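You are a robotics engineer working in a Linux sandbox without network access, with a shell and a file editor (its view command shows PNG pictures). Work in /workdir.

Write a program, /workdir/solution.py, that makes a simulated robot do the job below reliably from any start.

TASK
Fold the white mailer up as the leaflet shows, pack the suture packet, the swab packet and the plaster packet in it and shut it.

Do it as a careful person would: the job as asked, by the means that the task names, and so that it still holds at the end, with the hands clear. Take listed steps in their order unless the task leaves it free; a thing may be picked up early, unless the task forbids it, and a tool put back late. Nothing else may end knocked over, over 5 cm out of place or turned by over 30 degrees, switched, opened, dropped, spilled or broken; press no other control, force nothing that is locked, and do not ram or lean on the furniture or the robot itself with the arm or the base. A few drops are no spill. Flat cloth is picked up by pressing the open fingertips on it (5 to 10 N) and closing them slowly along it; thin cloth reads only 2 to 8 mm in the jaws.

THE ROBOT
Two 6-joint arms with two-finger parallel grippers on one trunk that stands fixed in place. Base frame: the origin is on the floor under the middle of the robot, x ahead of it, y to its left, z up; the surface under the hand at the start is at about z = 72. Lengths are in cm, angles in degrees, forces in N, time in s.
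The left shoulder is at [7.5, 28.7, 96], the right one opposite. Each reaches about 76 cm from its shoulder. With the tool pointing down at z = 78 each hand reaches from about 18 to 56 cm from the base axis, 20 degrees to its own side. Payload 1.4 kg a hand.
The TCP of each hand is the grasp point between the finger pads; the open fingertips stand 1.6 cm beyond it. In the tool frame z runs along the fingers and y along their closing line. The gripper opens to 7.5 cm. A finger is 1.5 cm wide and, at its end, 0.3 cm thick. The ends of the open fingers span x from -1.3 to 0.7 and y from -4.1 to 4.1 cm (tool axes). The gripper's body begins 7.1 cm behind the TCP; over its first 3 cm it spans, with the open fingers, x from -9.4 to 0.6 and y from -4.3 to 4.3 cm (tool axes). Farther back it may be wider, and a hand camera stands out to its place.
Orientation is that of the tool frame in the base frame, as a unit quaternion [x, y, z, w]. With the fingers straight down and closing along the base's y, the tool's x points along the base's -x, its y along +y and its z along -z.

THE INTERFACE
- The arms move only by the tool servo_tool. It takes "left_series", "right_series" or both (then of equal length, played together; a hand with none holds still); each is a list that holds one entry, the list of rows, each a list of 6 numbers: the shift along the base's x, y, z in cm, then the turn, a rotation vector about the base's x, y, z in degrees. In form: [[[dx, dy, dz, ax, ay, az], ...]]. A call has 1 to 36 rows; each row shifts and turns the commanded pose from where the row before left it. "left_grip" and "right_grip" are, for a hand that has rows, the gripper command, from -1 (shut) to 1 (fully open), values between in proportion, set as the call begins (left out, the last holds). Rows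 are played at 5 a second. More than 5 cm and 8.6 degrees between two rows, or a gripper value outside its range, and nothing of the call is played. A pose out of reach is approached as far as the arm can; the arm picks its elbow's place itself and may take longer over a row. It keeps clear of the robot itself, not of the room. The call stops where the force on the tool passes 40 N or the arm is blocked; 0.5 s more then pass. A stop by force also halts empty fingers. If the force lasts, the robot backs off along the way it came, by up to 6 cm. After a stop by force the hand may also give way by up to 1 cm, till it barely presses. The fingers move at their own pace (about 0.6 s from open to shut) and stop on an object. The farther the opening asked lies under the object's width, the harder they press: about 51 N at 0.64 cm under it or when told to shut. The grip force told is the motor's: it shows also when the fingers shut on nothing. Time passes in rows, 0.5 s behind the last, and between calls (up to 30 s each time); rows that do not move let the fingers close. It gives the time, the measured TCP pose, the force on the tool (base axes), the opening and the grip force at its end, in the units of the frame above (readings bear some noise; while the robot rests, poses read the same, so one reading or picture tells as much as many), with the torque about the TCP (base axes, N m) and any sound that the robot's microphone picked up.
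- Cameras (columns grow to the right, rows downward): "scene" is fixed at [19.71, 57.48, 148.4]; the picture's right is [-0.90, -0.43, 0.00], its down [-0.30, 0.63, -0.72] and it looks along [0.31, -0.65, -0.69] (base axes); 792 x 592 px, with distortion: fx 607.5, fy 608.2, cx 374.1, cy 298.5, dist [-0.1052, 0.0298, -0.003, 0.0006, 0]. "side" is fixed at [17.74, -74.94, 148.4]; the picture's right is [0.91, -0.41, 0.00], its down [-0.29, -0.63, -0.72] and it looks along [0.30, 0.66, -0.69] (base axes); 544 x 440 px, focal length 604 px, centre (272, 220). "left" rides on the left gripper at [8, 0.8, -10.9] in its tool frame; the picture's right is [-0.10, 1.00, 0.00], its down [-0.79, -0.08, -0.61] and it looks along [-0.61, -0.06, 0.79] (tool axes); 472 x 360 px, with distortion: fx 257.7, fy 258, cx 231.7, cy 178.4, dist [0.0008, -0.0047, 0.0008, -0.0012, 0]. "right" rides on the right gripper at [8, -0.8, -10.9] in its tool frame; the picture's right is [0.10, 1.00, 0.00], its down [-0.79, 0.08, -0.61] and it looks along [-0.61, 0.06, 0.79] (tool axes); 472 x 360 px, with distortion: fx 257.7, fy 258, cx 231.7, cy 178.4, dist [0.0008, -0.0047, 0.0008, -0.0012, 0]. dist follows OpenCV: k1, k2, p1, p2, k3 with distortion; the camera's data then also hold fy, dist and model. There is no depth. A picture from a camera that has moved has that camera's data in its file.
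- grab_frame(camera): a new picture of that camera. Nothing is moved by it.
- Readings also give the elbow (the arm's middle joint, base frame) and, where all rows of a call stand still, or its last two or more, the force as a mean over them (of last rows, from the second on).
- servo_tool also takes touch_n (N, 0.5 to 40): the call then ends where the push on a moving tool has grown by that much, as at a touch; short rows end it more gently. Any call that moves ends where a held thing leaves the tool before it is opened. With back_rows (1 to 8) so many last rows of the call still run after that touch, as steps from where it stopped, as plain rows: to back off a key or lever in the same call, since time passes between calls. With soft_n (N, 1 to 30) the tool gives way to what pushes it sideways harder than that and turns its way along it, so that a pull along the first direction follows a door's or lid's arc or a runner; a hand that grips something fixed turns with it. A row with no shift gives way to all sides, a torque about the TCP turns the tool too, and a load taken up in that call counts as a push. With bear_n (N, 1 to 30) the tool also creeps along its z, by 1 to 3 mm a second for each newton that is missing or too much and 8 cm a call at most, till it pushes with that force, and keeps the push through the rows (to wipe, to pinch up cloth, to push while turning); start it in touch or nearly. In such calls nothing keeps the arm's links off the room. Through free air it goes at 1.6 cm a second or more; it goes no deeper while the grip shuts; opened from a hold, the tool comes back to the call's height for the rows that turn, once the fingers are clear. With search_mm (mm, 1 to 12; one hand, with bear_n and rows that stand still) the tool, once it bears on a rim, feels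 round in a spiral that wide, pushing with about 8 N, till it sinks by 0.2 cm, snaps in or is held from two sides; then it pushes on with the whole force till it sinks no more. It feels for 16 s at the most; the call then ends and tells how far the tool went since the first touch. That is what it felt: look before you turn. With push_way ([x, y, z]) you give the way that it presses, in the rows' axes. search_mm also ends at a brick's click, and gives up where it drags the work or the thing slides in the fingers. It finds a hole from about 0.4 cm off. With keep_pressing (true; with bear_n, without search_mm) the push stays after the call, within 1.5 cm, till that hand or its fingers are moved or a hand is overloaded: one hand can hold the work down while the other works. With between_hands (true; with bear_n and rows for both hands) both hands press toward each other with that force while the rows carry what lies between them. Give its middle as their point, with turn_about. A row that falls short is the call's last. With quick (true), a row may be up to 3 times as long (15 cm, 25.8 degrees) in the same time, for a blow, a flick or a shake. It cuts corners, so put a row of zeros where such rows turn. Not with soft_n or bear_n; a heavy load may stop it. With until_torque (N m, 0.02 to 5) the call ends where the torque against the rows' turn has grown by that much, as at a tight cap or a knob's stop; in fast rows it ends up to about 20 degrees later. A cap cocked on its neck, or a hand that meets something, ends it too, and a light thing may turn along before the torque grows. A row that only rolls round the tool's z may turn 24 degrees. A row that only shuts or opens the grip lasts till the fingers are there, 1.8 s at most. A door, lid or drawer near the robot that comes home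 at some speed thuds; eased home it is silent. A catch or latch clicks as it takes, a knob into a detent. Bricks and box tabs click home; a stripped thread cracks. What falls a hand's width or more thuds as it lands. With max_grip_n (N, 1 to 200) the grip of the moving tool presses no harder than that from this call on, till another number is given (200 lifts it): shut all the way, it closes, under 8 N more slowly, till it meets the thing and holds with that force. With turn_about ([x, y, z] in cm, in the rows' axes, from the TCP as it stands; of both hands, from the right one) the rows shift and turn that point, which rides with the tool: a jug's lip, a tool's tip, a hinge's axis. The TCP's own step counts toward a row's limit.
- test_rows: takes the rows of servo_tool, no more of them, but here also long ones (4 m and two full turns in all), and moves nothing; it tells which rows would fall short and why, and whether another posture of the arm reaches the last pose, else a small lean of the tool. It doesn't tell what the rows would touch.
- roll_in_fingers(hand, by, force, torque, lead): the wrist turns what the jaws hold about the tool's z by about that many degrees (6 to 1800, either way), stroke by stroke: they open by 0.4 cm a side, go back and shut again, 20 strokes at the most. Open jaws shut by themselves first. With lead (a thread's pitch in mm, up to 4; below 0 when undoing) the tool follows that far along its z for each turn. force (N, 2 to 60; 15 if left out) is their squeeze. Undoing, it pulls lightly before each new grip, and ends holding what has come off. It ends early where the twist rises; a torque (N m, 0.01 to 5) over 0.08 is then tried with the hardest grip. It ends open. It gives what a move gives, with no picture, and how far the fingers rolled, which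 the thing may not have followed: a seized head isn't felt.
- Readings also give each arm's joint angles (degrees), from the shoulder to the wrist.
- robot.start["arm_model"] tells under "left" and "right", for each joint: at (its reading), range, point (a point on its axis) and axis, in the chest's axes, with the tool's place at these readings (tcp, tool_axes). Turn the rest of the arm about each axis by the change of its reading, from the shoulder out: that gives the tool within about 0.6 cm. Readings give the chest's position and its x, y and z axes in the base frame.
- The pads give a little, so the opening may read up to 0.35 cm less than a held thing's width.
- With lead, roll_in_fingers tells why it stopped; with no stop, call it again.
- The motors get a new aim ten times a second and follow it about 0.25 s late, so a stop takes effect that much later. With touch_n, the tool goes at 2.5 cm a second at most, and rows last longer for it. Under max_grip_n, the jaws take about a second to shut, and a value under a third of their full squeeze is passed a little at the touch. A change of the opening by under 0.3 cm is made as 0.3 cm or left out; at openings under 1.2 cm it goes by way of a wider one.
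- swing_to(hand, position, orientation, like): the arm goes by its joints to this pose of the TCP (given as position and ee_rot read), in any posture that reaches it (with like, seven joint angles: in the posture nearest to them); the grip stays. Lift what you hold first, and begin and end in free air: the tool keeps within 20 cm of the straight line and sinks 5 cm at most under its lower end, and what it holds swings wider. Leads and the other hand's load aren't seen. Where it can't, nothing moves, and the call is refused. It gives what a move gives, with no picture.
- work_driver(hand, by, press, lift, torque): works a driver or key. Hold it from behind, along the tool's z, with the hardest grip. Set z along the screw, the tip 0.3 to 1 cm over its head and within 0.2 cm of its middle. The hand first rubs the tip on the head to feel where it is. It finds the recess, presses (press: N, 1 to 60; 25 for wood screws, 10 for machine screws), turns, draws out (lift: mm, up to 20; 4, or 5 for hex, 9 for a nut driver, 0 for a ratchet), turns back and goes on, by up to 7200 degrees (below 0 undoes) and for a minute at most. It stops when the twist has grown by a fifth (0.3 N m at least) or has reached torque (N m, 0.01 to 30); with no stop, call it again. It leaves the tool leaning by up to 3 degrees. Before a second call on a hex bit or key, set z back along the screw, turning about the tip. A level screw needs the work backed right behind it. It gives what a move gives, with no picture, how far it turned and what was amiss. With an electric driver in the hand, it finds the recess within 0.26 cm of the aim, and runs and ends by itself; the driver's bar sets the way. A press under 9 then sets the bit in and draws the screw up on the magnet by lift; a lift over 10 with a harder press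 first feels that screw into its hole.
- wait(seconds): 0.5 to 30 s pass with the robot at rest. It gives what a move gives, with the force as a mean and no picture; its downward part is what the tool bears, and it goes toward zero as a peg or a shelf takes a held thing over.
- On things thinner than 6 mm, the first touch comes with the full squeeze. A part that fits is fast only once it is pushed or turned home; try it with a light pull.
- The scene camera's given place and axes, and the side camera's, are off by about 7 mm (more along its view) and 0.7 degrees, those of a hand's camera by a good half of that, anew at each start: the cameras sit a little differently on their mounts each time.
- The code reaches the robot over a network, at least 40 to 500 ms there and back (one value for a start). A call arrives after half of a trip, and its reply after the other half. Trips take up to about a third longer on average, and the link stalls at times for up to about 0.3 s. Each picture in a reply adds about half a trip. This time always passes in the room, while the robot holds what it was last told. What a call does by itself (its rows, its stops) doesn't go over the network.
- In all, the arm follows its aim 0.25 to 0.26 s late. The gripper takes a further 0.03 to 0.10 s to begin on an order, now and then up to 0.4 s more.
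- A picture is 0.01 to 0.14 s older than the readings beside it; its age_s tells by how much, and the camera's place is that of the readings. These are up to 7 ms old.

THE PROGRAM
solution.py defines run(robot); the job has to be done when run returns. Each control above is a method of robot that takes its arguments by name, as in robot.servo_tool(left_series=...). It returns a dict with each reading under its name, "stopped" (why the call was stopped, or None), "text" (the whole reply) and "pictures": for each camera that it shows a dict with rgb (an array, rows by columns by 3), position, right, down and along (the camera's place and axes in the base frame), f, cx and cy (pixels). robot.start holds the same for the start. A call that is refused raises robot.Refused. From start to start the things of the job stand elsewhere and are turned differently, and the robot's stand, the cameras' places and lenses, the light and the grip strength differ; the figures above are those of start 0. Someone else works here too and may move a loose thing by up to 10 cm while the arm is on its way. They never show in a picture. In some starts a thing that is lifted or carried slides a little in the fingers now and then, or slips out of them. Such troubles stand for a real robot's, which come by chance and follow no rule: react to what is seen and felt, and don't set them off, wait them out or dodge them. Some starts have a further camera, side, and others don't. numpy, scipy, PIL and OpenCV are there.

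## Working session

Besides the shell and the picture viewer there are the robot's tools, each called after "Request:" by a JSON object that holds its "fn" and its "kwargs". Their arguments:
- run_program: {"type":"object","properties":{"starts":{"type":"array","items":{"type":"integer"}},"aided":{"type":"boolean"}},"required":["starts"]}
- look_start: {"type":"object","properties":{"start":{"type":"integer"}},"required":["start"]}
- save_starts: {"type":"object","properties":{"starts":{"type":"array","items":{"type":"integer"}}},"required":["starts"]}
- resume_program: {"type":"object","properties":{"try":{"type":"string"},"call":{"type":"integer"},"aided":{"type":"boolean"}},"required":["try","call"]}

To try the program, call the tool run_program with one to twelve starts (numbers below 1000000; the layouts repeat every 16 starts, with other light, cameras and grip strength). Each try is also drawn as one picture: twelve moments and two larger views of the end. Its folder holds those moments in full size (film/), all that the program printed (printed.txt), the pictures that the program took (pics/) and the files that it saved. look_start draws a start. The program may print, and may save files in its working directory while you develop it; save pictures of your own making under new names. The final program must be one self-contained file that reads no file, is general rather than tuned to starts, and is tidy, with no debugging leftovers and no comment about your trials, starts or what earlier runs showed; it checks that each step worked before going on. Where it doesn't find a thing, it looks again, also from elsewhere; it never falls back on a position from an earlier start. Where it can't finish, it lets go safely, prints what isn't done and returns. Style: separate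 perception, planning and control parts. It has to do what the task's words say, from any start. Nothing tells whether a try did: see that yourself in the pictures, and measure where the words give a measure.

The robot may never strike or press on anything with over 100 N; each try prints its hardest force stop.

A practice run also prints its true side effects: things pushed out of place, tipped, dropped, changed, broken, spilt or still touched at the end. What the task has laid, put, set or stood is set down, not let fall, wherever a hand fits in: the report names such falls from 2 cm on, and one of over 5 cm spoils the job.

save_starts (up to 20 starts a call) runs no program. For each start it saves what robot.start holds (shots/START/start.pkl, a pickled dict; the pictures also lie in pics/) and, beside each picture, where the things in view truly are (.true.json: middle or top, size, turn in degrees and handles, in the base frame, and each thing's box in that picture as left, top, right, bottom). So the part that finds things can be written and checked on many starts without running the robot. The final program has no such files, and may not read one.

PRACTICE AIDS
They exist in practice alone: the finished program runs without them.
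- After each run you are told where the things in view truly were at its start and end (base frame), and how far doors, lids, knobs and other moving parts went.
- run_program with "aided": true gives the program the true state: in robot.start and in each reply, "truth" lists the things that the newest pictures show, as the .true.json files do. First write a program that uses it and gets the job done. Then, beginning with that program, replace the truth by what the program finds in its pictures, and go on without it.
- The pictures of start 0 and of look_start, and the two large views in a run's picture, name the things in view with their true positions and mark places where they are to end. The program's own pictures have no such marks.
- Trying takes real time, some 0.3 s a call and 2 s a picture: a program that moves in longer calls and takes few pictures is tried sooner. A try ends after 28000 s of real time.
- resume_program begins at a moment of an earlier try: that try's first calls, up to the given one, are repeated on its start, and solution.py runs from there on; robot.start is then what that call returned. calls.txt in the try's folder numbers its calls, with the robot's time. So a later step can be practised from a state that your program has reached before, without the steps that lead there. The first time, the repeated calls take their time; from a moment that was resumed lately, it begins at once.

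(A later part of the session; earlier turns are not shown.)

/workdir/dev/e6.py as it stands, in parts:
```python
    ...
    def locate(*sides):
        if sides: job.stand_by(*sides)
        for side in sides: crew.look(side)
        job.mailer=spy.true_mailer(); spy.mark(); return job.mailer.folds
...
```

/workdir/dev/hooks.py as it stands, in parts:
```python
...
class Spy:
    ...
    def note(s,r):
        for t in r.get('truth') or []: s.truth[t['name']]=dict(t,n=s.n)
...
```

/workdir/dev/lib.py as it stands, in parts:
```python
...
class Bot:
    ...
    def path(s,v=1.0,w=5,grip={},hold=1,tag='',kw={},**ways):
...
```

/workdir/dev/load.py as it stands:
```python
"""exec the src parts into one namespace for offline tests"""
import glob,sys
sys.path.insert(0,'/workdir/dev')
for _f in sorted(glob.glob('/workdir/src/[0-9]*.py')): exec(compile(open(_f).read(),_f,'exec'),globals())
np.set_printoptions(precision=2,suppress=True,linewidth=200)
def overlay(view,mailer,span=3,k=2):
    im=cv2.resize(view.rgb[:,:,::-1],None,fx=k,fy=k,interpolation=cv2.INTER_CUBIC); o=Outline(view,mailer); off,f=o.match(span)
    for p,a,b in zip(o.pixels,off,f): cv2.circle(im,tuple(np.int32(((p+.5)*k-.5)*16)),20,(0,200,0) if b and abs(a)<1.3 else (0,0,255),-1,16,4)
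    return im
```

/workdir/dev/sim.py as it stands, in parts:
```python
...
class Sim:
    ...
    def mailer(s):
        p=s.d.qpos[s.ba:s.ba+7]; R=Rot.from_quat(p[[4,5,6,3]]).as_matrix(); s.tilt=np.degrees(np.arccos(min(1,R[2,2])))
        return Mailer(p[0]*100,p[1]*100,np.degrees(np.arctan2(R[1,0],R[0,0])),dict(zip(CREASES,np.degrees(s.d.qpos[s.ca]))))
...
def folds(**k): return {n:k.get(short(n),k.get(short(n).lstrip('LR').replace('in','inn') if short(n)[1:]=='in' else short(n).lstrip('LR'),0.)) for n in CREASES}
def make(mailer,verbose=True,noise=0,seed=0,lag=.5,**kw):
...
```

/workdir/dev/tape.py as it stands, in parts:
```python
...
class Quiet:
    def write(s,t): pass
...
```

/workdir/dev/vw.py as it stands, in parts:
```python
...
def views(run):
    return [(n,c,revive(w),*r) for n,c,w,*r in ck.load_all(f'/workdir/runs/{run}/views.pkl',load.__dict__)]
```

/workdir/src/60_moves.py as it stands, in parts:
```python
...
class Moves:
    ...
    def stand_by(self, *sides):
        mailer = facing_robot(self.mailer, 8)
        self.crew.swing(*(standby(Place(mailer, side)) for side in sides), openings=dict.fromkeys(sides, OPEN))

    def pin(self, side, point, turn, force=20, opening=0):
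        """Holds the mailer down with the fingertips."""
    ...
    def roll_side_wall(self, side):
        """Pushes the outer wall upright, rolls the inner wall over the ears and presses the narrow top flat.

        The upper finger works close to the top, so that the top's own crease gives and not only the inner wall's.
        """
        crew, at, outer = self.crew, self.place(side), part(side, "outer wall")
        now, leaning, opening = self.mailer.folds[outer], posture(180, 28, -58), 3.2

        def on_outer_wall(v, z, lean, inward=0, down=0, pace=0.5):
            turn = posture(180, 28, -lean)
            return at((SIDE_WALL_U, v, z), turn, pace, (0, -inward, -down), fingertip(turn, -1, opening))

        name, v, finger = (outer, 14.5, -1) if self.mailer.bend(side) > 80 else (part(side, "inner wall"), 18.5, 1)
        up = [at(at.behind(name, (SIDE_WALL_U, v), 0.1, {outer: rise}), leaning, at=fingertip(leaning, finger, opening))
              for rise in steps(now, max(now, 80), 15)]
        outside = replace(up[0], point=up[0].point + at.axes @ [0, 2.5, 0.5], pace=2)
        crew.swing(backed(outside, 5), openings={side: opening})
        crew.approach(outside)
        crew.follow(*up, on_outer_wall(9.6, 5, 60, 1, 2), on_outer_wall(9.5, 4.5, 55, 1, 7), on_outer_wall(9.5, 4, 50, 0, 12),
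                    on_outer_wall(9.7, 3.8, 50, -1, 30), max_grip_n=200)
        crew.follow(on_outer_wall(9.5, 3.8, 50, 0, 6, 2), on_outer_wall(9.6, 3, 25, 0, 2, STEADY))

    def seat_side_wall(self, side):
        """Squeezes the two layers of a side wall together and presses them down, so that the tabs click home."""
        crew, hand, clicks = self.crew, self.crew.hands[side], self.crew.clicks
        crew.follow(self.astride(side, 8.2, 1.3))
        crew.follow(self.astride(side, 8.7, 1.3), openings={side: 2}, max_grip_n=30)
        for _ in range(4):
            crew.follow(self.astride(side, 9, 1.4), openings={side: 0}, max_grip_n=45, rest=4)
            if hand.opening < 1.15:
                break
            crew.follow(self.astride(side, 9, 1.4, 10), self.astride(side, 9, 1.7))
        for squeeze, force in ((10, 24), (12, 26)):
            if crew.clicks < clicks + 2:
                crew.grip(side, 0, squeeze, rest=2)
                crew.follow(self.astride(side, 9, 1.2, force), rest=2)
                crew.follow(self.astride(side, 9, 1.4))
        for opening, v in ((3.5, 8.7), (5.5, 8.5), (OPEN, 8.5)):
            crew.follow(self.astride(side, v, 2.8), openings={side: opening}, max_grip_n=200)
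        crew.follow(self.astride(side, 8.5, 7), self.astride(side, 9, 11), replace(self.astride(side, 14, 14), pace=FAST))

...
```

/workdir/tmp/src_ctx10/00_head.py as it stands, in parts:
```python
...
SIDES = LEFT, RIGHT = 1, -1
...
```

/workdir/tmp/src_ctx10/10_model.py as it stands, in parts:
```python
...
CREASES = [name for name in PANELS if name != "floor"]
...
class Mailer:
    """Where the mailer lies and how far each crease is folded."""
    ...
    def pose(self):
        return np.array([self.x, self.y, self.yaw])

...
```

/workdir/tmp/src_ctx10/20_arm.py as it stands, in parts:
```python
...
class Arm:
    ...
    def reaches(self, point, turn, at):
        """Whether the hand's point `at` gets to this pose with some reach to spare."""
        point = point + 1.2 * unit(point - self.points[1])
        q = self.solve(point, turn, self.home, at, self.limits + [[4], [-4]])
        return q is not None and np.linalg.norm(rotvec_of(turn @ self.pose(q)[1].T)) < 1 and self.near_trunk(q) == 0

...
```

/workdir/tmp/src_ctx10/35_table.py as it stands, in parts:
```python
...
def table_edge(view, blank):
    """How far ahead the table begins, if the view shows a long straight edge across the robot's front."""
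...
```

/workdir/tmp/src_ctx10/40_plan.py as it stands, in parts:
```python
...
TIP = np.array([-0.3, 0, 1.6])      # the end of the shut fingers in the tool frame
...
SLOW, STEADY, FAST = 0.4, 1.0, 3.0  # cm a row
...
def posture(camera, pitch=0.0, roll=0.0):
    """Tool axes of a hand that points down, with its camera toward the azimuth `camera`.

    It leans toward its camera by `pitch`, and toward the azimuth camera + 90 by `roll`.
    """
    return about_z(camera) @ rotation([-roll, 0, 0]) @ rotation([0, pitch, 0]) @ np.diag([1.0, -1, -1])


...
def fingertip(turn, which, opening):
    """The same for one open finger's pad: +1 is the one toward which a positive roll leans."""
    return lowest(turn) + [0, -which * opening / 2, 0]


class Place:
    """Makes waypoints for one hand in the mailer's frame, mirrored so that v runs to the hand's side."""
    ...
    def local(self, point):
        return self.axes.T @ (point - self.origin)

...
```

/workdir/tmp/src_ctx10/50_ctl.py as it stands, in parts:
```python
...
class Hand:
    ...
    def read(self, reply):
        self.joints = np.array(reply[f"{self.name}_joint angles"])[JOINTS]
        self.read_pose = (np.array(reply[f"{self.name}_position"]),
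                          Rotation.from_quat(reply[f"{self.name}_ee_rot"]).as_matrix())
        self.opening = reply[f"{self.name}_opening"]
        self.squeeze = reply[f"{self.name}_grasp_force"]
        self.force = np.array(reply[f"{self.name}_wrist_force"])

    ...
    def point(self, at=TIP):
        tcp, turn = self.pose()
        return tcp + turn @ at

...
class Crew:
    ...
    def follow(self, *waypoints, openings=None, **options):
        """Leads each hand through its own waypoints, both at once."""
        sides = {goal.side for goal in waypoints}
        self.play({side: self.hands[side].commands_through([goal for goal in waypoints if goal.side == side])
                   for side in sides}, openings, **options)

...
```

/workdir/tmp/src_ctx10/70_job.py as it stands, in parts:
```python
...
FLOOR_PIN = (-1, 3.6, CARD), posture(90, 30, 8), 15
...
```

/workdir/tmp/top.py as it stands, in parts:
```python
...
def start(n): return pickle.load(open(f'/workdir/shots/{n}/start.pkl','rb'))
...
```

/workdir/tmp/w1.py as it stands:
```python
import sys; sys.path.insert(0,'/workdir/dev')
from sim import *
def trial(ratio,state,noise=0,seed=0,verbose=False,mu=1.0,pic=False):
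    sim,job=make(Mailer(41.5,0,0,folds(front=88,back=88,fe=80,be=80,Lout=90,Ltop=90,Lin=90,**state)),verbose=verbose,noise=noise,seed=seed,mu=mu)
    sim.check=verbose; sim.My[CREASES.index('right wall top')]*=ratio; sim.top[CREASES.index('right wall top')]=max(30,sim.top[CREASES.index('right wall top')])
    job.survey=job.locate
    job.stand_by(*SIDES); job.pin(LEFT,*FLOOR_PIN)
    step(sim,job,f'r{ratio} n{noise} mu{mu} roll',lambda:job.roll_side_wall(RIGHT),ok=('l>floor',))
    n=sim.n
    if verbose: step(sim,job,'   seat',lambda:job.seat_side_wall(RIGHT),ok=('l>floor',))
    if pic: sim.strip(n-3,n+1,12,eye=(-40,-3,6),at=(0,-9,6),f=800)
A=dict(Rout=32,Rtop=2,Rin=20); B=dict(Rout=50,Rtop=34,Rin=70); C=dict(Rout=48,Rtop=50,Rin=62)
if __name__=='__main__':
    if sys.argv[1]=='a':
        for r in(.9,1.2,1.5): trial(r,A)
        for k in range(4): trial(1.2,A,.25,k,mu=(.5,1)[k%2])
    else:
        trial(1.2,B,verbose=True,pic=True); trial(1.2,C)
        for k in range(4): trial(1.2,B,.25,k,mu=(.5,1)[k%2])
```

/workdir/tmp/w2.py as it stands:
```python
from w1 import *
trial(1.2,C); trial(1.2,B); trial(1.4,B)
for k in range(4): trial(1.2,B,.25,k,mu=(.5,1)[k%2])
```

```bash
cd /workdir/tmp && cat >> w1.py <<'EOF'
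def trace(ratio,state,mu=1.0,noise=0,seed=0):
    sim,job=make(Mailer(41.5,0,0,folds(front=88,back=88,fe=80,be=80,Lout=90,Ltop=90,Lin=90,**state)),verbose=False,mu=mu,noise=noise,seed=seed)
    sim.check=False; sim.My[CREASES.index('right wall top')]*=ratio; sim.top[CREASES.index('right wall top')]=max(30,sim.top[CREASES.index('right wall top')])
    job.stand_by(*SIDES); job.pin(LEFT,*FLOOR_PIN); job.locate(); note=sim.note
    def n2():
        note(); M=sim.mailer(); at=Place(M,RIGHT); a=sim.arm['right']; p,R=a.pose(np.degrees(sim.d.qpos[sim.ja['right']])+a.home); op=sim.d.joint('rightfa').qpos[0]*200
        tips=[at.local(p+R@(fingertip(posture(180,28,-55),w,op)*[1,-1,1]))[1:] for w in(1,-1)]; F=np.zeros(6); tot={}
        for i,c in enumerate(sim.d.contact):
            g=[sim.m.geom(x).name for x in c.geom]
            if any(x.startswith('r.') for x in g):
                mujoco.mj_contactForce(sim.m,sim.d,i,F); k=[x for x in g if 'r.' in x][0][3]+[x for x in g if 'r.' not in x][0]; w=c.frame.reshape(3,3).T@F[:3]*(1 if 'r.' in g[0] else -1); tot[k]=tot.get(k,0)+(at.axes.T@w)[1:]
        if M.folds['right outer wall']>60: print(sim.n,*[f"{M.folds['right '+n]:.0f}" for n in('outer wall','wall top','inner wall')],np.round(tips[0],1),np.round(tips[1],1),*[f'{k}{np.round(v).astype(int)}' for k,v in tot.items() if abs(v).max()>.3])
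    sim.note=n2; job.roll_side_wall(RIGHT)
EOF
python3 -c "
import sys; sys.argv=['x','x']
from w1 import *
trace(1.2,A)"
```

```text
7 63 5 23 [12.7  8.4] [14.4  5.7] aRin[-1  1]
7 68 6 24 [11.8  8.7] [13.5  6. ] aRin[-1  0]
7 74 6 24 [10.9  8.9] [12.6  6.2] aRin[-1  0]
7 78 6 26 [10.2  9. ] [11.9  6.3] aRin[-1 -1]
7 79 10 31 [9.7 8.9] [11.4  6.1] aRin[-1 -2]
7 81 10 32 [9.3 8.8] [10.9  6.1] aRin[-1 -2]
7 83 12 34 [8.9 8.8] [10.5  6. ] aRin[-1 -3]
7 86 13 36 [8.3 8.6] [9.9 5.8] aRin[-1 -3]
7 90 12 34 [7.9 8.5] [9.4 5.7] aRin[-1 -3] bRout[-7 -5]
7 90 12 35 [7.9 8.5] [9.5 5.7] aRin[ 0 -4] bRout[-4 -4]
7 90 14 38 [7.8 8.4] [9.5 5.6] aRin[ 0 -5] bRout[-5 -5]
7 90 16 42 [7.7 8.2] [9.5 5.4] aRin[ 1 -6] bRout[-6 -6]
7 90 18 46 [7.6 8. ] [9.5 5.3] aRin[ 2 -7] bRout[-7 -7]
7 90 18 59 [7.5 7.6] [9.5 5. ] aRin[ 1 -6]
7 86 45 89 [8. 6.] [10.1  3.5] aRin[  0 -10]
7 85 59 78 [8.  5.8] [10.2  3.4] aRin[ -1 -13]
7 85 59 77 [8.  5.8] [10.3  3.3] aRin[  3 -14]
7 85 61 76 [8.  5.8] [10.3  3.3] aRin[  3 -20]
7 85 68 69 [7.9 5.7] [10.2  3.1] aRin[  5 -26]
7 85 72 64 [7.9 5.7] [10.2  3.1] aRin[  8 -19]
7 85 77 59 [7.8 5.6] [10.1  3. ] aRin[  8 -23]
8 86 78 58 [7.8 5.6] [10.1  3. ] aRin[  2 -22]
8 86 79 57 [7.8 5.6] [10.  3.] aRin[  4 -16]
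8 86 78 58 [7.7 5.6] [10.   3.1] aRin[  0 -12]
8 86 77 58 [7.7 5.6] [9.9 3.1] aRin[ -1 -10]
8 86 75 61 [7.7 5.6] [9.9 3.1] aRin[ 0 -6]
8 85 72 65 [7.6 5.5] [9.8 3.1] aRin[ 0 -3]
8 86 70 69 [7.6 5.3] [9.9 3.1] aRin[ 0 -3]
8 85 67 71 [7.4 5.1] [9.8 3.1] aRin[ 0 -3]
8 85 65 73 [7.2 5. ] [9.8 3.1] aRin[ 0 -3]
8 85 65 75 [7.  4.8] [9.7 3. ] aRin[ 0 -3] bRout[0 0]
8 86 65 75 [6.9 4.6] [9.7 3. ] aRin[ 0 -2] bRout[-1  0]
8 86 65 76 [6.8 4.4] [9.7 3. ] aRin[ 0 -2] bRout[-1 -1]
8 86 65 76 [6.8 4.3] [9.7 3. ] aRin[ 0 -2] bRout[-1 -1]
8 86 65 76 [6.8 4.3] [9.7 3. ] aRin[ 1 -1] bRout[-1  0]
```

```bash
cd /workdir && python3 - <<'EOF'
p='/workdir/src/60_moves.py'; s=open(p).read()
a=s.index('        crew.follow(*up, on_outer_wall(9.6, 5, 60, 1, 2)'); b=s.index('    def seat_side_wall')
new='''        on_ridge = on_outer_wall(9.5, 3.6, 58, 2, 12)
        crew.follow(*up, on_outer_wall(9.8, 4.9, 58, 1, 3), on_ridge, max_grip_n=200)
        _, v, z = at.local(crew.hands[side].point(on_ridge.at))
        crew.follow(on_outer_wall(v - 0.2, z - 0.3, 58, 3, 30), rest=2)
        crew.follow(on_outer_wall(9.5, 3.4, 55, 0, 6, 2), on_outer_wall(9.6, 3, 25, 0, 2, STEADY))

'''
open(p,'w').write(s[:a]+new+s[b:])
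EOF
cd tmp; (python3 w1.py a > a.txt & python3 w2.py > b.txt; wait; cat a.txt b.txt | sed 's/l.f[ab]0>floor:[0-9.]* //g; s/R[fb]e=[0-9(.)]* //g' | head -22)
```

```text
r0.9 n0 mu1.0 roll [5-9] t27 box 41.5 -0.2 0 Rout=88(31..90) Rtop=101(2..108) Rin=36(20..44) | r>Rin:15@8 r>Rout:18@7 r>Rtop:10@8
r1.2 n0 mu1.0 roll [5-9] t27 box 41.5 -0.2 0 Rout=86(31..90) Rtop=71(2..88) Rin=71(20..71) | r>Rin:22@8 r>Rout:18@7
r1.5 n0 mu1.0 roll [5-9] t27 box 41.5 -0.2 0 Rout=86(31..90) Rtop=61(2..80) Rin=81(20..95) | r>Rin:24@8 r>Rout:18@7
r1.2 n0.25 mu0.5 roll [5-9] t28 box 41.5 -0.2 0 Rout=87(31..90) Rtop=93(2..103) Rin=42(20..42) | r>Rin:19@8 r>Rout:19@8 r>Rtop:9@8
r1.2 n0.25 mu1 roll [5-9] t28 box 41.5 -0.2 0 Rout=86(31..90) Rtop=73(2..96) Rin=68(20..71) | r>Rin:22@8 r>Rout:17@7 r>Rtop:6@8
r1.2 n0.25 mu0.5 roll [5-9] t28 box 41.5 -0.2 0 Rout=88(31..90) Rtop=96(2..103) Rin=43(20..43) | r>Rin:16@8 r>Rout:15@8 r>Rtop:14@8
r1.2 n0.25 mu1 roll [5-9] t27 box 41.5 -0.2 0 Rout=87(31..90) Rtop=72(2..85) Rin=67(20..69) | r>Rin:23@8 r>Rout:17@7
r1.2 n0 mu1.0 roll [5-9] t25 box 41.4 -0.1 0 Rout=86(47..86) Rtop=64(50..72) Rin=80(59..81) | r>Rout:16@8 r>Rin:19@9
r1.2 n0 mu1.0 roll [5-9] t25 box 41.4 -0.1 1 Rout=86(49..86) Rtop=48(34..60) Rin=96(70..96) | r>Rin:19@9 r>Rout:16@8
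r1.4 n0 mu1.0 roll [5-9] t25 box 41.4 -0.1 1 Rout=86(49..86) Rtop=46(34..59) Rin=98(70..98) | r>Rin:17@8 r>Rout:15@8
r1.2 n0.25 mu0.5 roll [5-9] t25 box 41.4 -0.1 1 Rout=86(49..86) Rtop=47(34..53) Rin=96(70..96) | r>Rout:19@8 r>Rin:21@8
r1.2 n0.25 mu1 roll [5-9] t25 box 41.4 -0.1 1 Rout=86(49..86) Rtop=48(34..54) Rin=97(70..97) | r>Rin:16@9 r>Rout:19@8
r1.2 n0.25 mu0.5 roll [5-9] t25 box 41.4 -0.1 1 Rout=86(49..86) Rtop=50(34..58) Rin=95(70..95) | r>Rin:19@8 r>Rout:16@8
r1.2 n0.25 mu1 roll [5-9] t25 box 41.4 -0.1 1 Rout=86(49..86) Rtop=47(34..63) Rin=95(69..95) | r>Rout:19@8 r>Rin:17@9
```

```bash
cd /workdir && sed -i 's/on_outer_wall(v - 0.2, z - 0.3, 58, 3, 30)/on_outer_wall(v + 0.1, z - 0.4, 58, 0, 30)/' src/60_moves.py && cd tmp && python3 -c "
import sys; sys.argv=['x','x']
from w1 import *
trace(1.2,B)" | head -32; (python3 w1.py a > a.txt & python3 w2.py > b.txt; wait; cat a.txt b.txt | sed 's/l.f[ab]0>floor:[0-9.]* //g; s/R[fb]e=[0-9(.)]* //g' | head -22)
```

```text
7 63 36 73 [10.1  7.3] [11.8  4.6] bRout[-1  0]
7 73 36 73 [9.3 7.7] [11.  5.] bRout[-1  0]
7 78 36 73 [8.8 7.7] [10.5  5. ] bRout[-1 -1]
7 79 36 73 [8.6 7. ] [10.3  4.3]
7 79 41 82 [8.4 6.4] [10.2  3.7] aRin[-1 -4]
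7 82 42 88 [8.2 6.1] [10.   3.3] aRin[ 2 -5] bRout[-5 -3]
7 82 44 86 [8.1 6. ] [9.9 3.3] aRin[ 3 -8] bRout[-11  -8]
7 82 45 85 [8.1 6. ] [9.9 3.2] aRin[ 6 -8] bRout[-12  -7]
7 82 47 84 [8.1 6. ] [9.9 3.2] aRin[ 6 -9] bRout[-10  -5]
8 82 48 83 [8.1 6. ] [9.9 3.2] aRin[  7 -11] bRout[-11  -8]
8 82 50 81 [8.1 6. ] [9.9 3.1] aRin[  3 -18] bRout[-6 -4]
8 82 52 78 [8.1 6. ] [9.9 3. ] aRin[  3 -27] bRout[-4 -3]
8 82 54 76 [8.1 6. ] [9.9 2.9] aRin[  7 -27] bRout[-5 -4]
8 82 54 76 [8.1 5.9] [9.9 2.9] aRin[ 10 -26] bRout[-9 -6]
8 82 55 75 [8.  5.9] [9.9 2.9] aRin[ 10 -26] bRout[-9 -6]
8 82 55 75 [8.  5.9] [9.9 2.9] aRin[ 11 -27] bRout[-8 -4]
9 82 55 75 [8.  5.9] [9.9 2.9] aRin[  3 -28] bRout[-4  2]
9 82 57 73 [8.  5.9] [9.9 2.9] aRin[  2 -25] bRout[-3  4]
9 82 58 73 [7.9 5.8] [9.9 2.9] aRin[  2 -21] bRout[-4  5]
9 83 59 73 [7.9 5.8] [9.8 2.9] aRin[  3 -18] bRout[-4  5]
9 83 59 74 [7.9 5.8] [9.8 3. ] aRin[  3 -13] bRout[-4  5]
9 84 58 76 [7.8 5.7] [9.8 3.1] aRin[ 0 -7] bRout[-1  1]
9 86 57 78 [7.5 5.6] [9.7 3.1] aRin[ 0 -5] bRout[-1 -1]
9 85 50 90 [7.5 5.2] [9.8 2.9] aRin[ 0 -4]
9 86 50 93 [7.3 4.9] [9.8 2.8] aRin[ 0 -2]
9 86 48 96 [7.2 4.7] [9.8 2.7] aRin[ 0 -2]
9 86 48 96 [7.1 4.5] [9.8 2.7] aRin[ 0 -2]
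9 86 48 96 [6.9 4.4] [9.7 2.8] aRin[ 0 -2]
9 86 48 96 [6.8 4.2] [9.7 2.8] aRin[ 0 -2]
9 86 48 96 [6.8 4.1] [9.7 2.8] aRin[ 0 -1]
9 86 48 96 [6.8 4.1] [9.7 2.8] aRin[ 1 -1]
r0.9 n0 mu1.0 roll [5-9] t27 box 41.5 -0.2 0 Rout=88(31..90) Rtop=99(2..99) Rin=38(20..46) | r>Rin:23@8 r>Rout:18@7 r>Rtop:2@9
r1.2 n0 mu1.0 roll [5-9] t27 box 41.5 -0.2 0 Rout=86(31..90) Rtop=68(2..78) Rin=74(20..75) | r>Rin:24@9 r>Rout:18@7
r1.5 n0 mu1.0 roll [5-9] t27 box 41.5 -0.2 0 Rout=86(31..90) Rtop=55(2..70) Rin=87(20..97) | r>Rin:23@8 r>Rout:18@7
r1.2 n0.25 mu0.5 roll [5-9] t28 box 41.5 -0.2 0 Rout=87(31..90) Rtop=92(2..98) Rin=43(20..43) | r>Rin:23@8 r>Rout:19@8 r>Rtop:7@8
r1.2 n0.25 mu1 roll [5-9] t28 box 41.5 -0.2 0 Rout=86(31..90) Rtop=68(2..81) Rin=73(20..78) | r>Rin:25@8 r>Rout:17@7
r1.2 n0.25 mu0.5 roll [5-9] t28 box 41.5 -0.2 0 Rout=88(31..90) Rtop=95(2..100) Rin=43(20..43) | r>Rin:18@8 r>Rout:10@8 r>Rtop:13@8
r1.2 n0.25 mu1 roll [5-9] t27 box 41.5 -0.2 0 Rout=90(31..90) Rtop=65(2..69) Rin=70(20..74) | r>Rin:26@8 r>Rout:17@7
r1.2 n0 mu1.0 roll [5-9] t25 box 41.4 -0.1 0 Rout=86(47..86) Rtop=64(50..71) Rin=80(60..81) | r>Rout:16@7 r>Rin:17@9
r1.2 n0 mu1.0 roll [5-9] t25 box 41.4 -0.1 1 Rout=86(49..86) Rtop=48(34..59) Rin=96(70..96) | r>Rin:17@8 r>Rout:14@7
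r1.4 n0 mu1.0 roll [5-9] t25 box 41.4 -0.1 1 Rout=86(49..87) Rtop=46(34..57) Rin=98(70..98) | r>Rin:17@9 r>Rout:14@7
r1.2 n0.25 mu0.5 roll [5-9] t25 box 41.4 -0.2 1 Rout=85(49..85) Rtop=46(34..48) Rin=96(70..96) | r>Rout:11@8 r>Rin:19@9
r1.2 n0.25 mu1 roll [5-9] t25 box 41.4 -0.1 1 Rout=86(49..86) Rtop=48(34..50) Rin=97(70..97) | r>Rin:16@9 r>Rout:10@8
r1.2 n0.25 mu0.5 roll [5-9] t25 box 41.4 -0.1 1 Rout=86(49..86) Rtop=50(34..55) Rin=95(70..95) | r>Rin:18@9 r>Rout:13@7
r1.2 n0.25 mu1 roll [5-9] t25 box 41.4 -0.1 1 Rout=86(49..86) Rtop=48(34..62) Rin=95(70..95) | r>Rout:16@7 r>Rin:15@8
```

```bash
cd /workdir && python3 - <<'EOF'
p='/workdir/src/60_moves.py'; s=open(p).read()
s=s.replace('''        on_ridge = on_outer_wall(9.5, 3.6, 58, 2, 12)
        crew.follow(*up, on_outer_wall(9.8, 4.9, 58, 1, 3), on_ridge, max_grip_n=200)
''','''        on_ridge = on_outer_wall(9.6, 3.6, 58, 0, 12)
        crew.follow(*up, on_outer_wall(9.4, 5.2, 58, 2), rest=2, max_grip_n=200)
        crew.follow(on_outer_wall(9.6, 4.5, 58, 0, 6), on_ridge)
''').replace('on_outer_wall(v + 0.1, z - 0.4, 58, 0, 30)','on_outer_wall(v, z - 0.4, 58, 1, 30)')
open(p,'w').write(s)
EOF
cd tmp && python3 -c "
import sys; sys.argv=['x','x']
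from w1 import *
trace(1.2,A)" | head -26; (python3 w1.py a > a.txt & python3 w2.py > b.txt; wait; cat a.txt b.txt | sed 's/l.f[ab]0>floor:[0-9.]* //g; s/R[fb]e=[0-9(.)]* //g; s/roll.*-0.[12]//' | head -22)
```

```text
7 63 5 23 [12.7  8.4] [14.4  5.7] aRin[-1  1]
7 68 6 24 [11.8  8.7] [13.5  6. ] aRin[-1  0]
7 74 6 24 [10.9  8.9] [12.6  6.2] aRin[-1  0]
7 78 6 25 [10.2  9. ] [11.9  6.3] aRin[-1  0]
7 81 7 27 [9.6 9. ] [11.3  6.3] aRin[-1 -1]
7 84 8 28 [9.1 8.9] [10.8  6.2] aRin[-1 -1]
7 88 8 28 [8.5 8.9] [10.2  6.2] aRin[-1 -1]
7 90 10 30 [8.  8.8] [9.6 6. ] aRin[-1 -1]
7 90 13 33 [7.8 8.6] [9.4 5.9] aRin[-1 -1] bRout[-7 -4]
7 90 13 33 [7.8 8.6] [9.4 5.9] aRin[-1 -1] bRout[-7 -4]
7 90 13 33 [7.8 8.6] [9.4 5.9] aRin[-1 -2] bRout[-7 -3]
7 90 13 33 [7.8 8.6] [9.4 5.9] aRin[-1 -2] bRout[-5 -2]
8 90 13 33 [7.8 8.6] [9.5 5.8] aRin[ 0 -3] bRout[-5 -4]
8 90 17 43 [7.8 8. ] [9.5 5.2] aRin[ 0 -6]
8 90 18 46 [7.8 7.9] [9.5 5.1] aRin[ 3 -8] bRout[-6 -5]
8 88 28 72 [8. 7.] [9.6 4.2] aRin[ 1 -8]
8 85 55 72 [8.1 6.3] [9.9 3.5] aRin[ 0 -9]
8 84 68 60 [8.2 6.1] [10.   3.3] aRin[  1 -12]
9 84 70 58 [8.2 6.1] [10.   3.3] aRin[ -1 -14]
9 84 74 54 [8.1 6. ] [9.9 3.2] aRin[  0 -19]
9 85 79 49 [8.1 6. ] [9.9 3.1] aRin[  3 -23]
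9 85 84 43 [8.  5.9] [9.8 2.9] aRin[  3 -27]
9 85 87 40 [8.  5.9] [9.8 2.9] aRin[  6 -25]
9 85 88 38 [7.9 5.9] [9.8 2.9] aRin[  2 -28]
9 86 90 36 [7.9 5.9] [9.7 2.9] aRin[  2 -28]
10 86 91 36 [7.9 5.8] [9.7 2.9] aRtop[ 2 -3] aRin[ -1 -20]
r0.9 n0 mu1.0  0 Rout=88(31..90) Rtop=100(2..105) Rin=36(20..44) | r>Rin:20@9 r>Rout:11@8 r>Rtop:14@9
r1.2 n0 mu1.0  0 Rout=86(31..90) Rtop=74(2..92) Rin=67(20..72) | r>Rin:38@9 r>Rout:9@7 r>Rtop:2@10
r1.5 n0 mu1.0  0 Rout=86(31..90) Rtop=60(2..83) Rin=82(20..102) | r>Rin:36@9 r>Rout:9@8
r1.2 n0.25 mu0.5  0 Rout=86(31..90) Rtop=75(2..80) Rin=63(20..68) | r>Rin:17@9 r>Rout:4@7
r1.2 n0.25 mu1  0 Rout=86(31..90) Rtop=72(2..88) Rin=70(20..85) | r>Rin:30@9 r>Rout:7@8
r1.2 n0.25 mu0.5  0 Rout=86(31..90) Rtop=65(2..68) Rin=76(20..79) | r>Rin:17@10 r>Rout:10@9
r1.2 n0.25 mu1  0 Rout=86(31..91) Rtop=71(2..90) Rin=69(20..77) | r>Rin:32@9 r>Rout:11@7 r>Rtop:0@9
r1.2 n0 mu1.0  0 Rout=86(47..90) Rtop=64(50..75) Rin=80(55..80) | r>Rout:14@9 r>Rin:14@10
r1.2 n0 mu1.0  1 Rout=86(49..90) Rtop=48(34..67) Rin=96(64..96) | r>Rin:19@9 r>Rout:11@9
r1.4 n0 mu1.0  1 Rout=86(49..90) Rtop=46(34..66) Rin=98(64..98) | r>Rin:18@9 r>Rout:10@9
r1.2 n0.25 mu0.5  1 Rout=86(49..88) Rtop=47(34..51) Rin=95(70..95) | r>Rout:11@9 r>Rin:19@10
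r1.2 n0.25 mu1  1 Rout=86(49..89) Rtop=48(34..63) Rin=97(67..97) | r>Rin:16@9 r>Rout:12@9
r1.2 n0.25 mu0.5  1 Rout=86(49..90) Rtop=50(34..60) Rin=95(70..95) | r>Rin:19@9 r>Rout:13@9
r1.2 n0.25 mu1  1 Rout=86(49..90) Rtop=48(34..64) Rin=95(67..95) | r>Rout:15@9 r>Rin:17@10
```

```bash
cd /workdir && for r in 049_start1 049_start4 049_start14; do echo $r; grep "BEAR\|drag\|unpin\|TROUB" runs/$r/log.txt | head -16 | sed 's/follow<//; s/ \+/ /g' | cut -c1-150; done
```

```text
049_start1
51 BEARINGS off [-0.3 -0.1 -0.1] station [36. 0. 0.] ['scene', 'side'] sut 0.2 swa 0.6 pla 0.3
83 t205 drag box 36.7 -6.8 7 | | r [ 4.7 -5.5 0.3] F[ 4 -7 -10] op7.5
84 t206 drag box 36.7 -6.7 7 | | r [ 4.7 -5.3 0.4] F[ 6 -5 -4] op7.5
85 t210 unpin box 36.7 -6.7 7 | | r [ 4.6 -5.2 12.2] F[1 0 3] op7.5
97 t236 drag box 36.2 -2.6 5 | | r [ 4.5 -1.3 0.4] F[ 6 -6 -5] op7.5
98 t239 unpin box 36.2 -2.6 5 | | r [ 4.6 -1. 12. ] F[2 0 1] op7.5
110 t269 drag box 36.2 -0.8 3 | | l [ 4.9 0.4 -0. ] F[-2 5 -3] op7.5
111 t272 unpin box 36.2 -0.8 3 | | l [ 4.7 1. 11. ] F[ 3 -1 2] op7.5
186 t440 unpin box 36.7 0.0 1 | Rtop=-1 Rin=14 | r [-0.1 17.5 12.6] F[ 1 -1 2] op7.5
205 t481 unpin box 36.9 0.3 -0 T2 | Rtop=-2 Rin=14 | r [ 0.1 17.6 12.4] F[0 0 3] op7.5
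234 t569 unpin box 36.9 0.6 -1 | Rout=0 Rtop=-1 Rin=13 | r [ 0.1 17.5 12.6] F[ 1 -1 2] op7.5
273 t661 unpin box 41.2 0.3 -1 | Rtop=-2 Rin=13 | r [-0.1 17.5 12.4] F[ 1 -1 2] op7.5
297 t730 unpin box 41.3 0.1 -1 | Ltop=-1 Lin=13 | l [-0.5 17.5 12.5] F[0 0 2] op7.5
426 TROUBLE the walls don't come square
454 TROUBLE a hand fell short of its pose
049_start4
51 BEARINGS off [-1.4 -0.6 -0.8] station [36. 0. 0.] ['scene', 'side'] sut nan swa 1.1 pla 1.7
95 t204 drag box 46.7 -2.2 -164 | | r [4.7 3.2 0.1] F[ -4 2 -10] op7.5
96 t211 drag box 46.7 -1.6 -159 | | r [4.8 3.2 0.3] F[ 4 -2 -9] op7.5
97 t215 drag box 46.5 -0.7 -159 | | r [5.1 0.9 0.5] F[ 2 2 -2] op7.5
98 t219 unpin box 46.4 -0.5 -159 | | r [ 5. 0.5 12.2] F[0 0 1] op7.5
109 TROUBLE stopped in row 7 (left hand): the force on the tool passed its limit at 40 N (the readings are from after the stop); the commanded pose is
127 t280 drag box 46.1 0.7 -155 | | l [ 5.3 -2. -0.1] F[ 0 -1 -10] op7.5 stops so far:1, the hardest at 40 N
128 t287 drag box 46.8 1.1 -154 | | l [ 8.5 -2.6 0.1] F[-2 -3 -6] op7.5 stops so far:1, the hardest at 40 N
129 t288 drag box 47.9 1.4 -153 | | l [ 8.6 -2.5 0.2] F[ 0 -3 -3] op7.5 stops so far:1, the hardest at 40 N
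130 t292 unpin box 48.1 1.4 -153 | | l [ 8.7 -2.6 11.7] F[-1 0 2] op7.5 stops so far:1, the hardest at 40 N
142 t323 drag box 46.1 2.2 -147 | | l [ 5.7 -1. -0.1] F[-1 0 -9] op7.5 stops so far:1, the hardest at 40 N
143 t329 drag box 46.0 2.4 -145 | | l [ 4. -1.1 0.2] F[ 4 -5 -4] op7.5 stops so far:1, the hardest at 40 N
144 t330 drag box 45.9 2.4 -145 | | l [ 4. -1.1 0.2] F[ 4 -4 -3] op7.5 stops so far:1, the hardest at 40 N
145 t333 unpin box 45.9 2.4 -145 | | l [ 3.8 -1.7 11.8] F[-1 1 3] op7.5 stops so far:1, the hardest at 40 N
049_start14
51 BEARINGS off [-0.5 -0.6 -1.1] station [43. 0. 0.] ['scene', 'side'] sut 0.7 swa 0.7 pla 1.2
81 t182 drag box 46.7 -3.7 121 | | l [ 3. -3.2 0.2] F[-1 -3 -6] op7.5
82 t188 drag box 47.3 -3.4 119 | | l [ 1. -2. 0.1] F[ 2 0 -8] op7.5
83 t191 drag box 46.9 -2.2 118 | | l [ 0.9 -1.7 0.2] F[1 0 0] op7.5
84 t194 unpin box 46.9 -2.2 118 | | l [ 1.2 -1.5 11.7] F[2 0 1] op7.5
96 t228 drag box 48.0 -3.2 120 | | l [ 4.8 -0.6 -0. ] F[-3 -1 -5] op7.5
97 t232 drag box 49.0 -4.5 123 | | l [ 6.3 -2. 0.3] F[ 0 1 -2] op7.5
98 t236 unpin box 49.1 -4.6 124 | | l [ 6. -2.9 12.3] F[-5 -3 1] op7.5
110 t268 drag box 49.2 -4.4 123 | | r [ 3.2 -1.6 0.2] F[ 2 2 -9] op7.5 right hand out of reach, approached as far as the arm can:row 29 (row 29: the a
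110 TROUBLE a hand fell short of its pose
128 t310 drag box 49.2 -4.2 122 | | r [ 3.1 -2. 0.1] F[ 3 6 -12] op7.5
129 t316 drag box 51.0 -3.0 121 | | r [ 4.8 -4.2 0.5] F[-1 4 -8] op7.5
129 TROUBLE the right hand can't reach [45. -1. 74.]
```

```bash
cd /workdir
cat dev/vw.py tmp/top.py; cd tmp; cat > q2.py <<'EOF'
import sys,time; sys.path.insert(0,'/workdir/dev')
from vw import *
from top import *
st=start(0); a=Arm(st,1); print(a.limits,a.home)
t=time.time()
for i in range(20): g=Place(Mailer(40,0,i*5),1)((0,0,3),posture(90,15)); a.reaches(g.point,g.turn,TIP)
print((time.time()-t)/20)
print([az for az in range(0,360,20) if (lambda g:a.reaches(g.point,g.turn,TIP))(Place(Mailer(40,5,0),1)((0,0,3),posture(az)))])
for r in('049_start1','049_start4','049_start11','049_start14'):
    V=[it for it in views(r) if 40<=it[0]<=51 or it[7]=='look_over_table']
    print(r,[(it[0],it[1],float(table_edge(it[2],it[4]))) for it in V if it[4] is not None][:14])
EOF
python3 q2.py
```

```text
"""logged views: vs=views('045_start3') -> list of (call, camera, View, true mailer, job mailer, packets)"""
from load import *
import load,ck
def revive(w):
    rgb=cv2.imdecode(w.rgb,1); v=View(dict(rgb=rgb,f=1,cx=0,cy=0,position=w.position,right=w.axes[0],down=w.axes[1],along=w.axes[2]))
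    for k,x in w.__dict__.items():
        if x is not None and k not in('rgb','hidden'): setattr(v,k,x)
    if getattr(w,'hidden',None) is not None and w.hidden.ndim==1: v.hidden=np.unpackbits(w.hidden)[:v.grey.size].reshape(v.grey.shape); v.blocked|=v.hidden
    return v
def views(run):
    return [(n,c,revive(w),*r) for n,c,w,*r in ck.load_all(f'/workdir/runs/{run}/views.pkl',load.__dict__)]
import sys,pickle,json,glob; sys.path.insert(0,'/workdir/dev')
from load import *
X0,X1,Y0,Y1=10,90,-62,62
def topview(view,k=3.3,z=72):
    xs=X1-np.arange(int((X1-X0)*k))/k; ys=Y1-np.arange(int((Y1-Y0)*k))/k
    P=np.dstack([*np.meshgrid(xs,ys,indexing='ij'),np.full((len(xs),len(ys)),z)]); px=view.project(P).astype(np.float32)
    return cv2.remap(view.rgb[:,:,::-1],px[...,0],px[...,1],cv2.INTER_LINEAR)
def pix(p,k=3.3): p=np.atleast_2d(p); return np.int32(np.c_[(Y1-p[:,1])*k,(X1-p[:,0])*k])
def truth(n):
    T={}
    for f in glob.glob(f'/workdir/shots/{n}/pics/*.true.json'):
        d=json.load(open(f)); d=d if isinstance(d,list) else d.get('things',d)
        for t in d: T[t['name']]=t
    return T
def start(n): return pickle.load(open(f'/workdir/shots/{n}/start.pkl','rb'))
def draw_blank(im,m,col,k=3.3):
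    for n,(R,t) in m.panel_frames().items():
        o=PANELS[n].outline; cv2.polylines(im,[pix(np.c_[o,0*o[:,0]]@R.T+t,k)],True,col,1)
if __name__=='__main__':
    ims=[]
    for n in range(16):
        st=start(n); im=topview(View(st['pictures']['scene'])); T=truth(n); m=T['white mailer']
        draw_blank(im,Mailer(*m['centre'][:2],m['yaw']+90),(0,0,255)); draw_blank(im,Mailer(36,0,0),(0,160,0))
        for k,t in T.items():
            if 'packet' in k: cv2.polylines(im,[pix(np.array([[1,1,0],[1,-1,0],[-1,-1,0],[-1,1,0]])*np.array(t['size'])/2@about_z(t['yaw']).T+t['centre'])],True,(255,0,0),2)
        cv2.putText(im,str(n),(3,18),0,.7,(0,0,255),2); ims.append(im)
    cv2.imwrite('/workdir/tmp/m.png',np.vstack([np.hstack(ims[i:i+4]) for i in range(0,16,4)]))
[[-148.  -88.    2.  -88.    2. -118.]
 [ 173.  118.  175.   88.  178.  118.]] [42.09 12.51 87.36 79.56 90.64 41.48]
0.005102002620697021
[40, 60, 80, 100, 120, 140, 160, 180, 200, 220, 240, 260]
049_start1 [(41, 1, 25.5), (43, 1, 25.5), (45, -1, 0.0), (47, -1, 25.0), (49, -1, 24.5), (50, 'scene', 25.0), (51, 'side', 25.0)]
049_start4 [(41, 1, 19.5), (43, 1, 0.0), (45, -1, 0.0), (47, -1, 20.0), (49, -1, 0.0), (50, 'scene', 19.0), (51, 'side', 20.0), (64, 'scene', 19.0), (65, 'side', 20.0)]
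049_start11 [(41, 1, 35.5), (43, 1, 35.5), (45, -1, 0.0), (47, -1, 34.5), (49, -1, 35.0), (50, 'scene', 35.5), (51, 'side', 35.0), (90, 'scene', 35.5), (91, 'side', 35.0), (124, 'scene', 35.5), (125, 'side', 35.0)]
049_start14 [(41, 1, 20.0), (43, 1, 0.0), (45, -1, 0.0), (47, -1, 21.0), (49, -1, 0.0), (50, 'scene', 37.0), (51, 'side', 21.5)]
```

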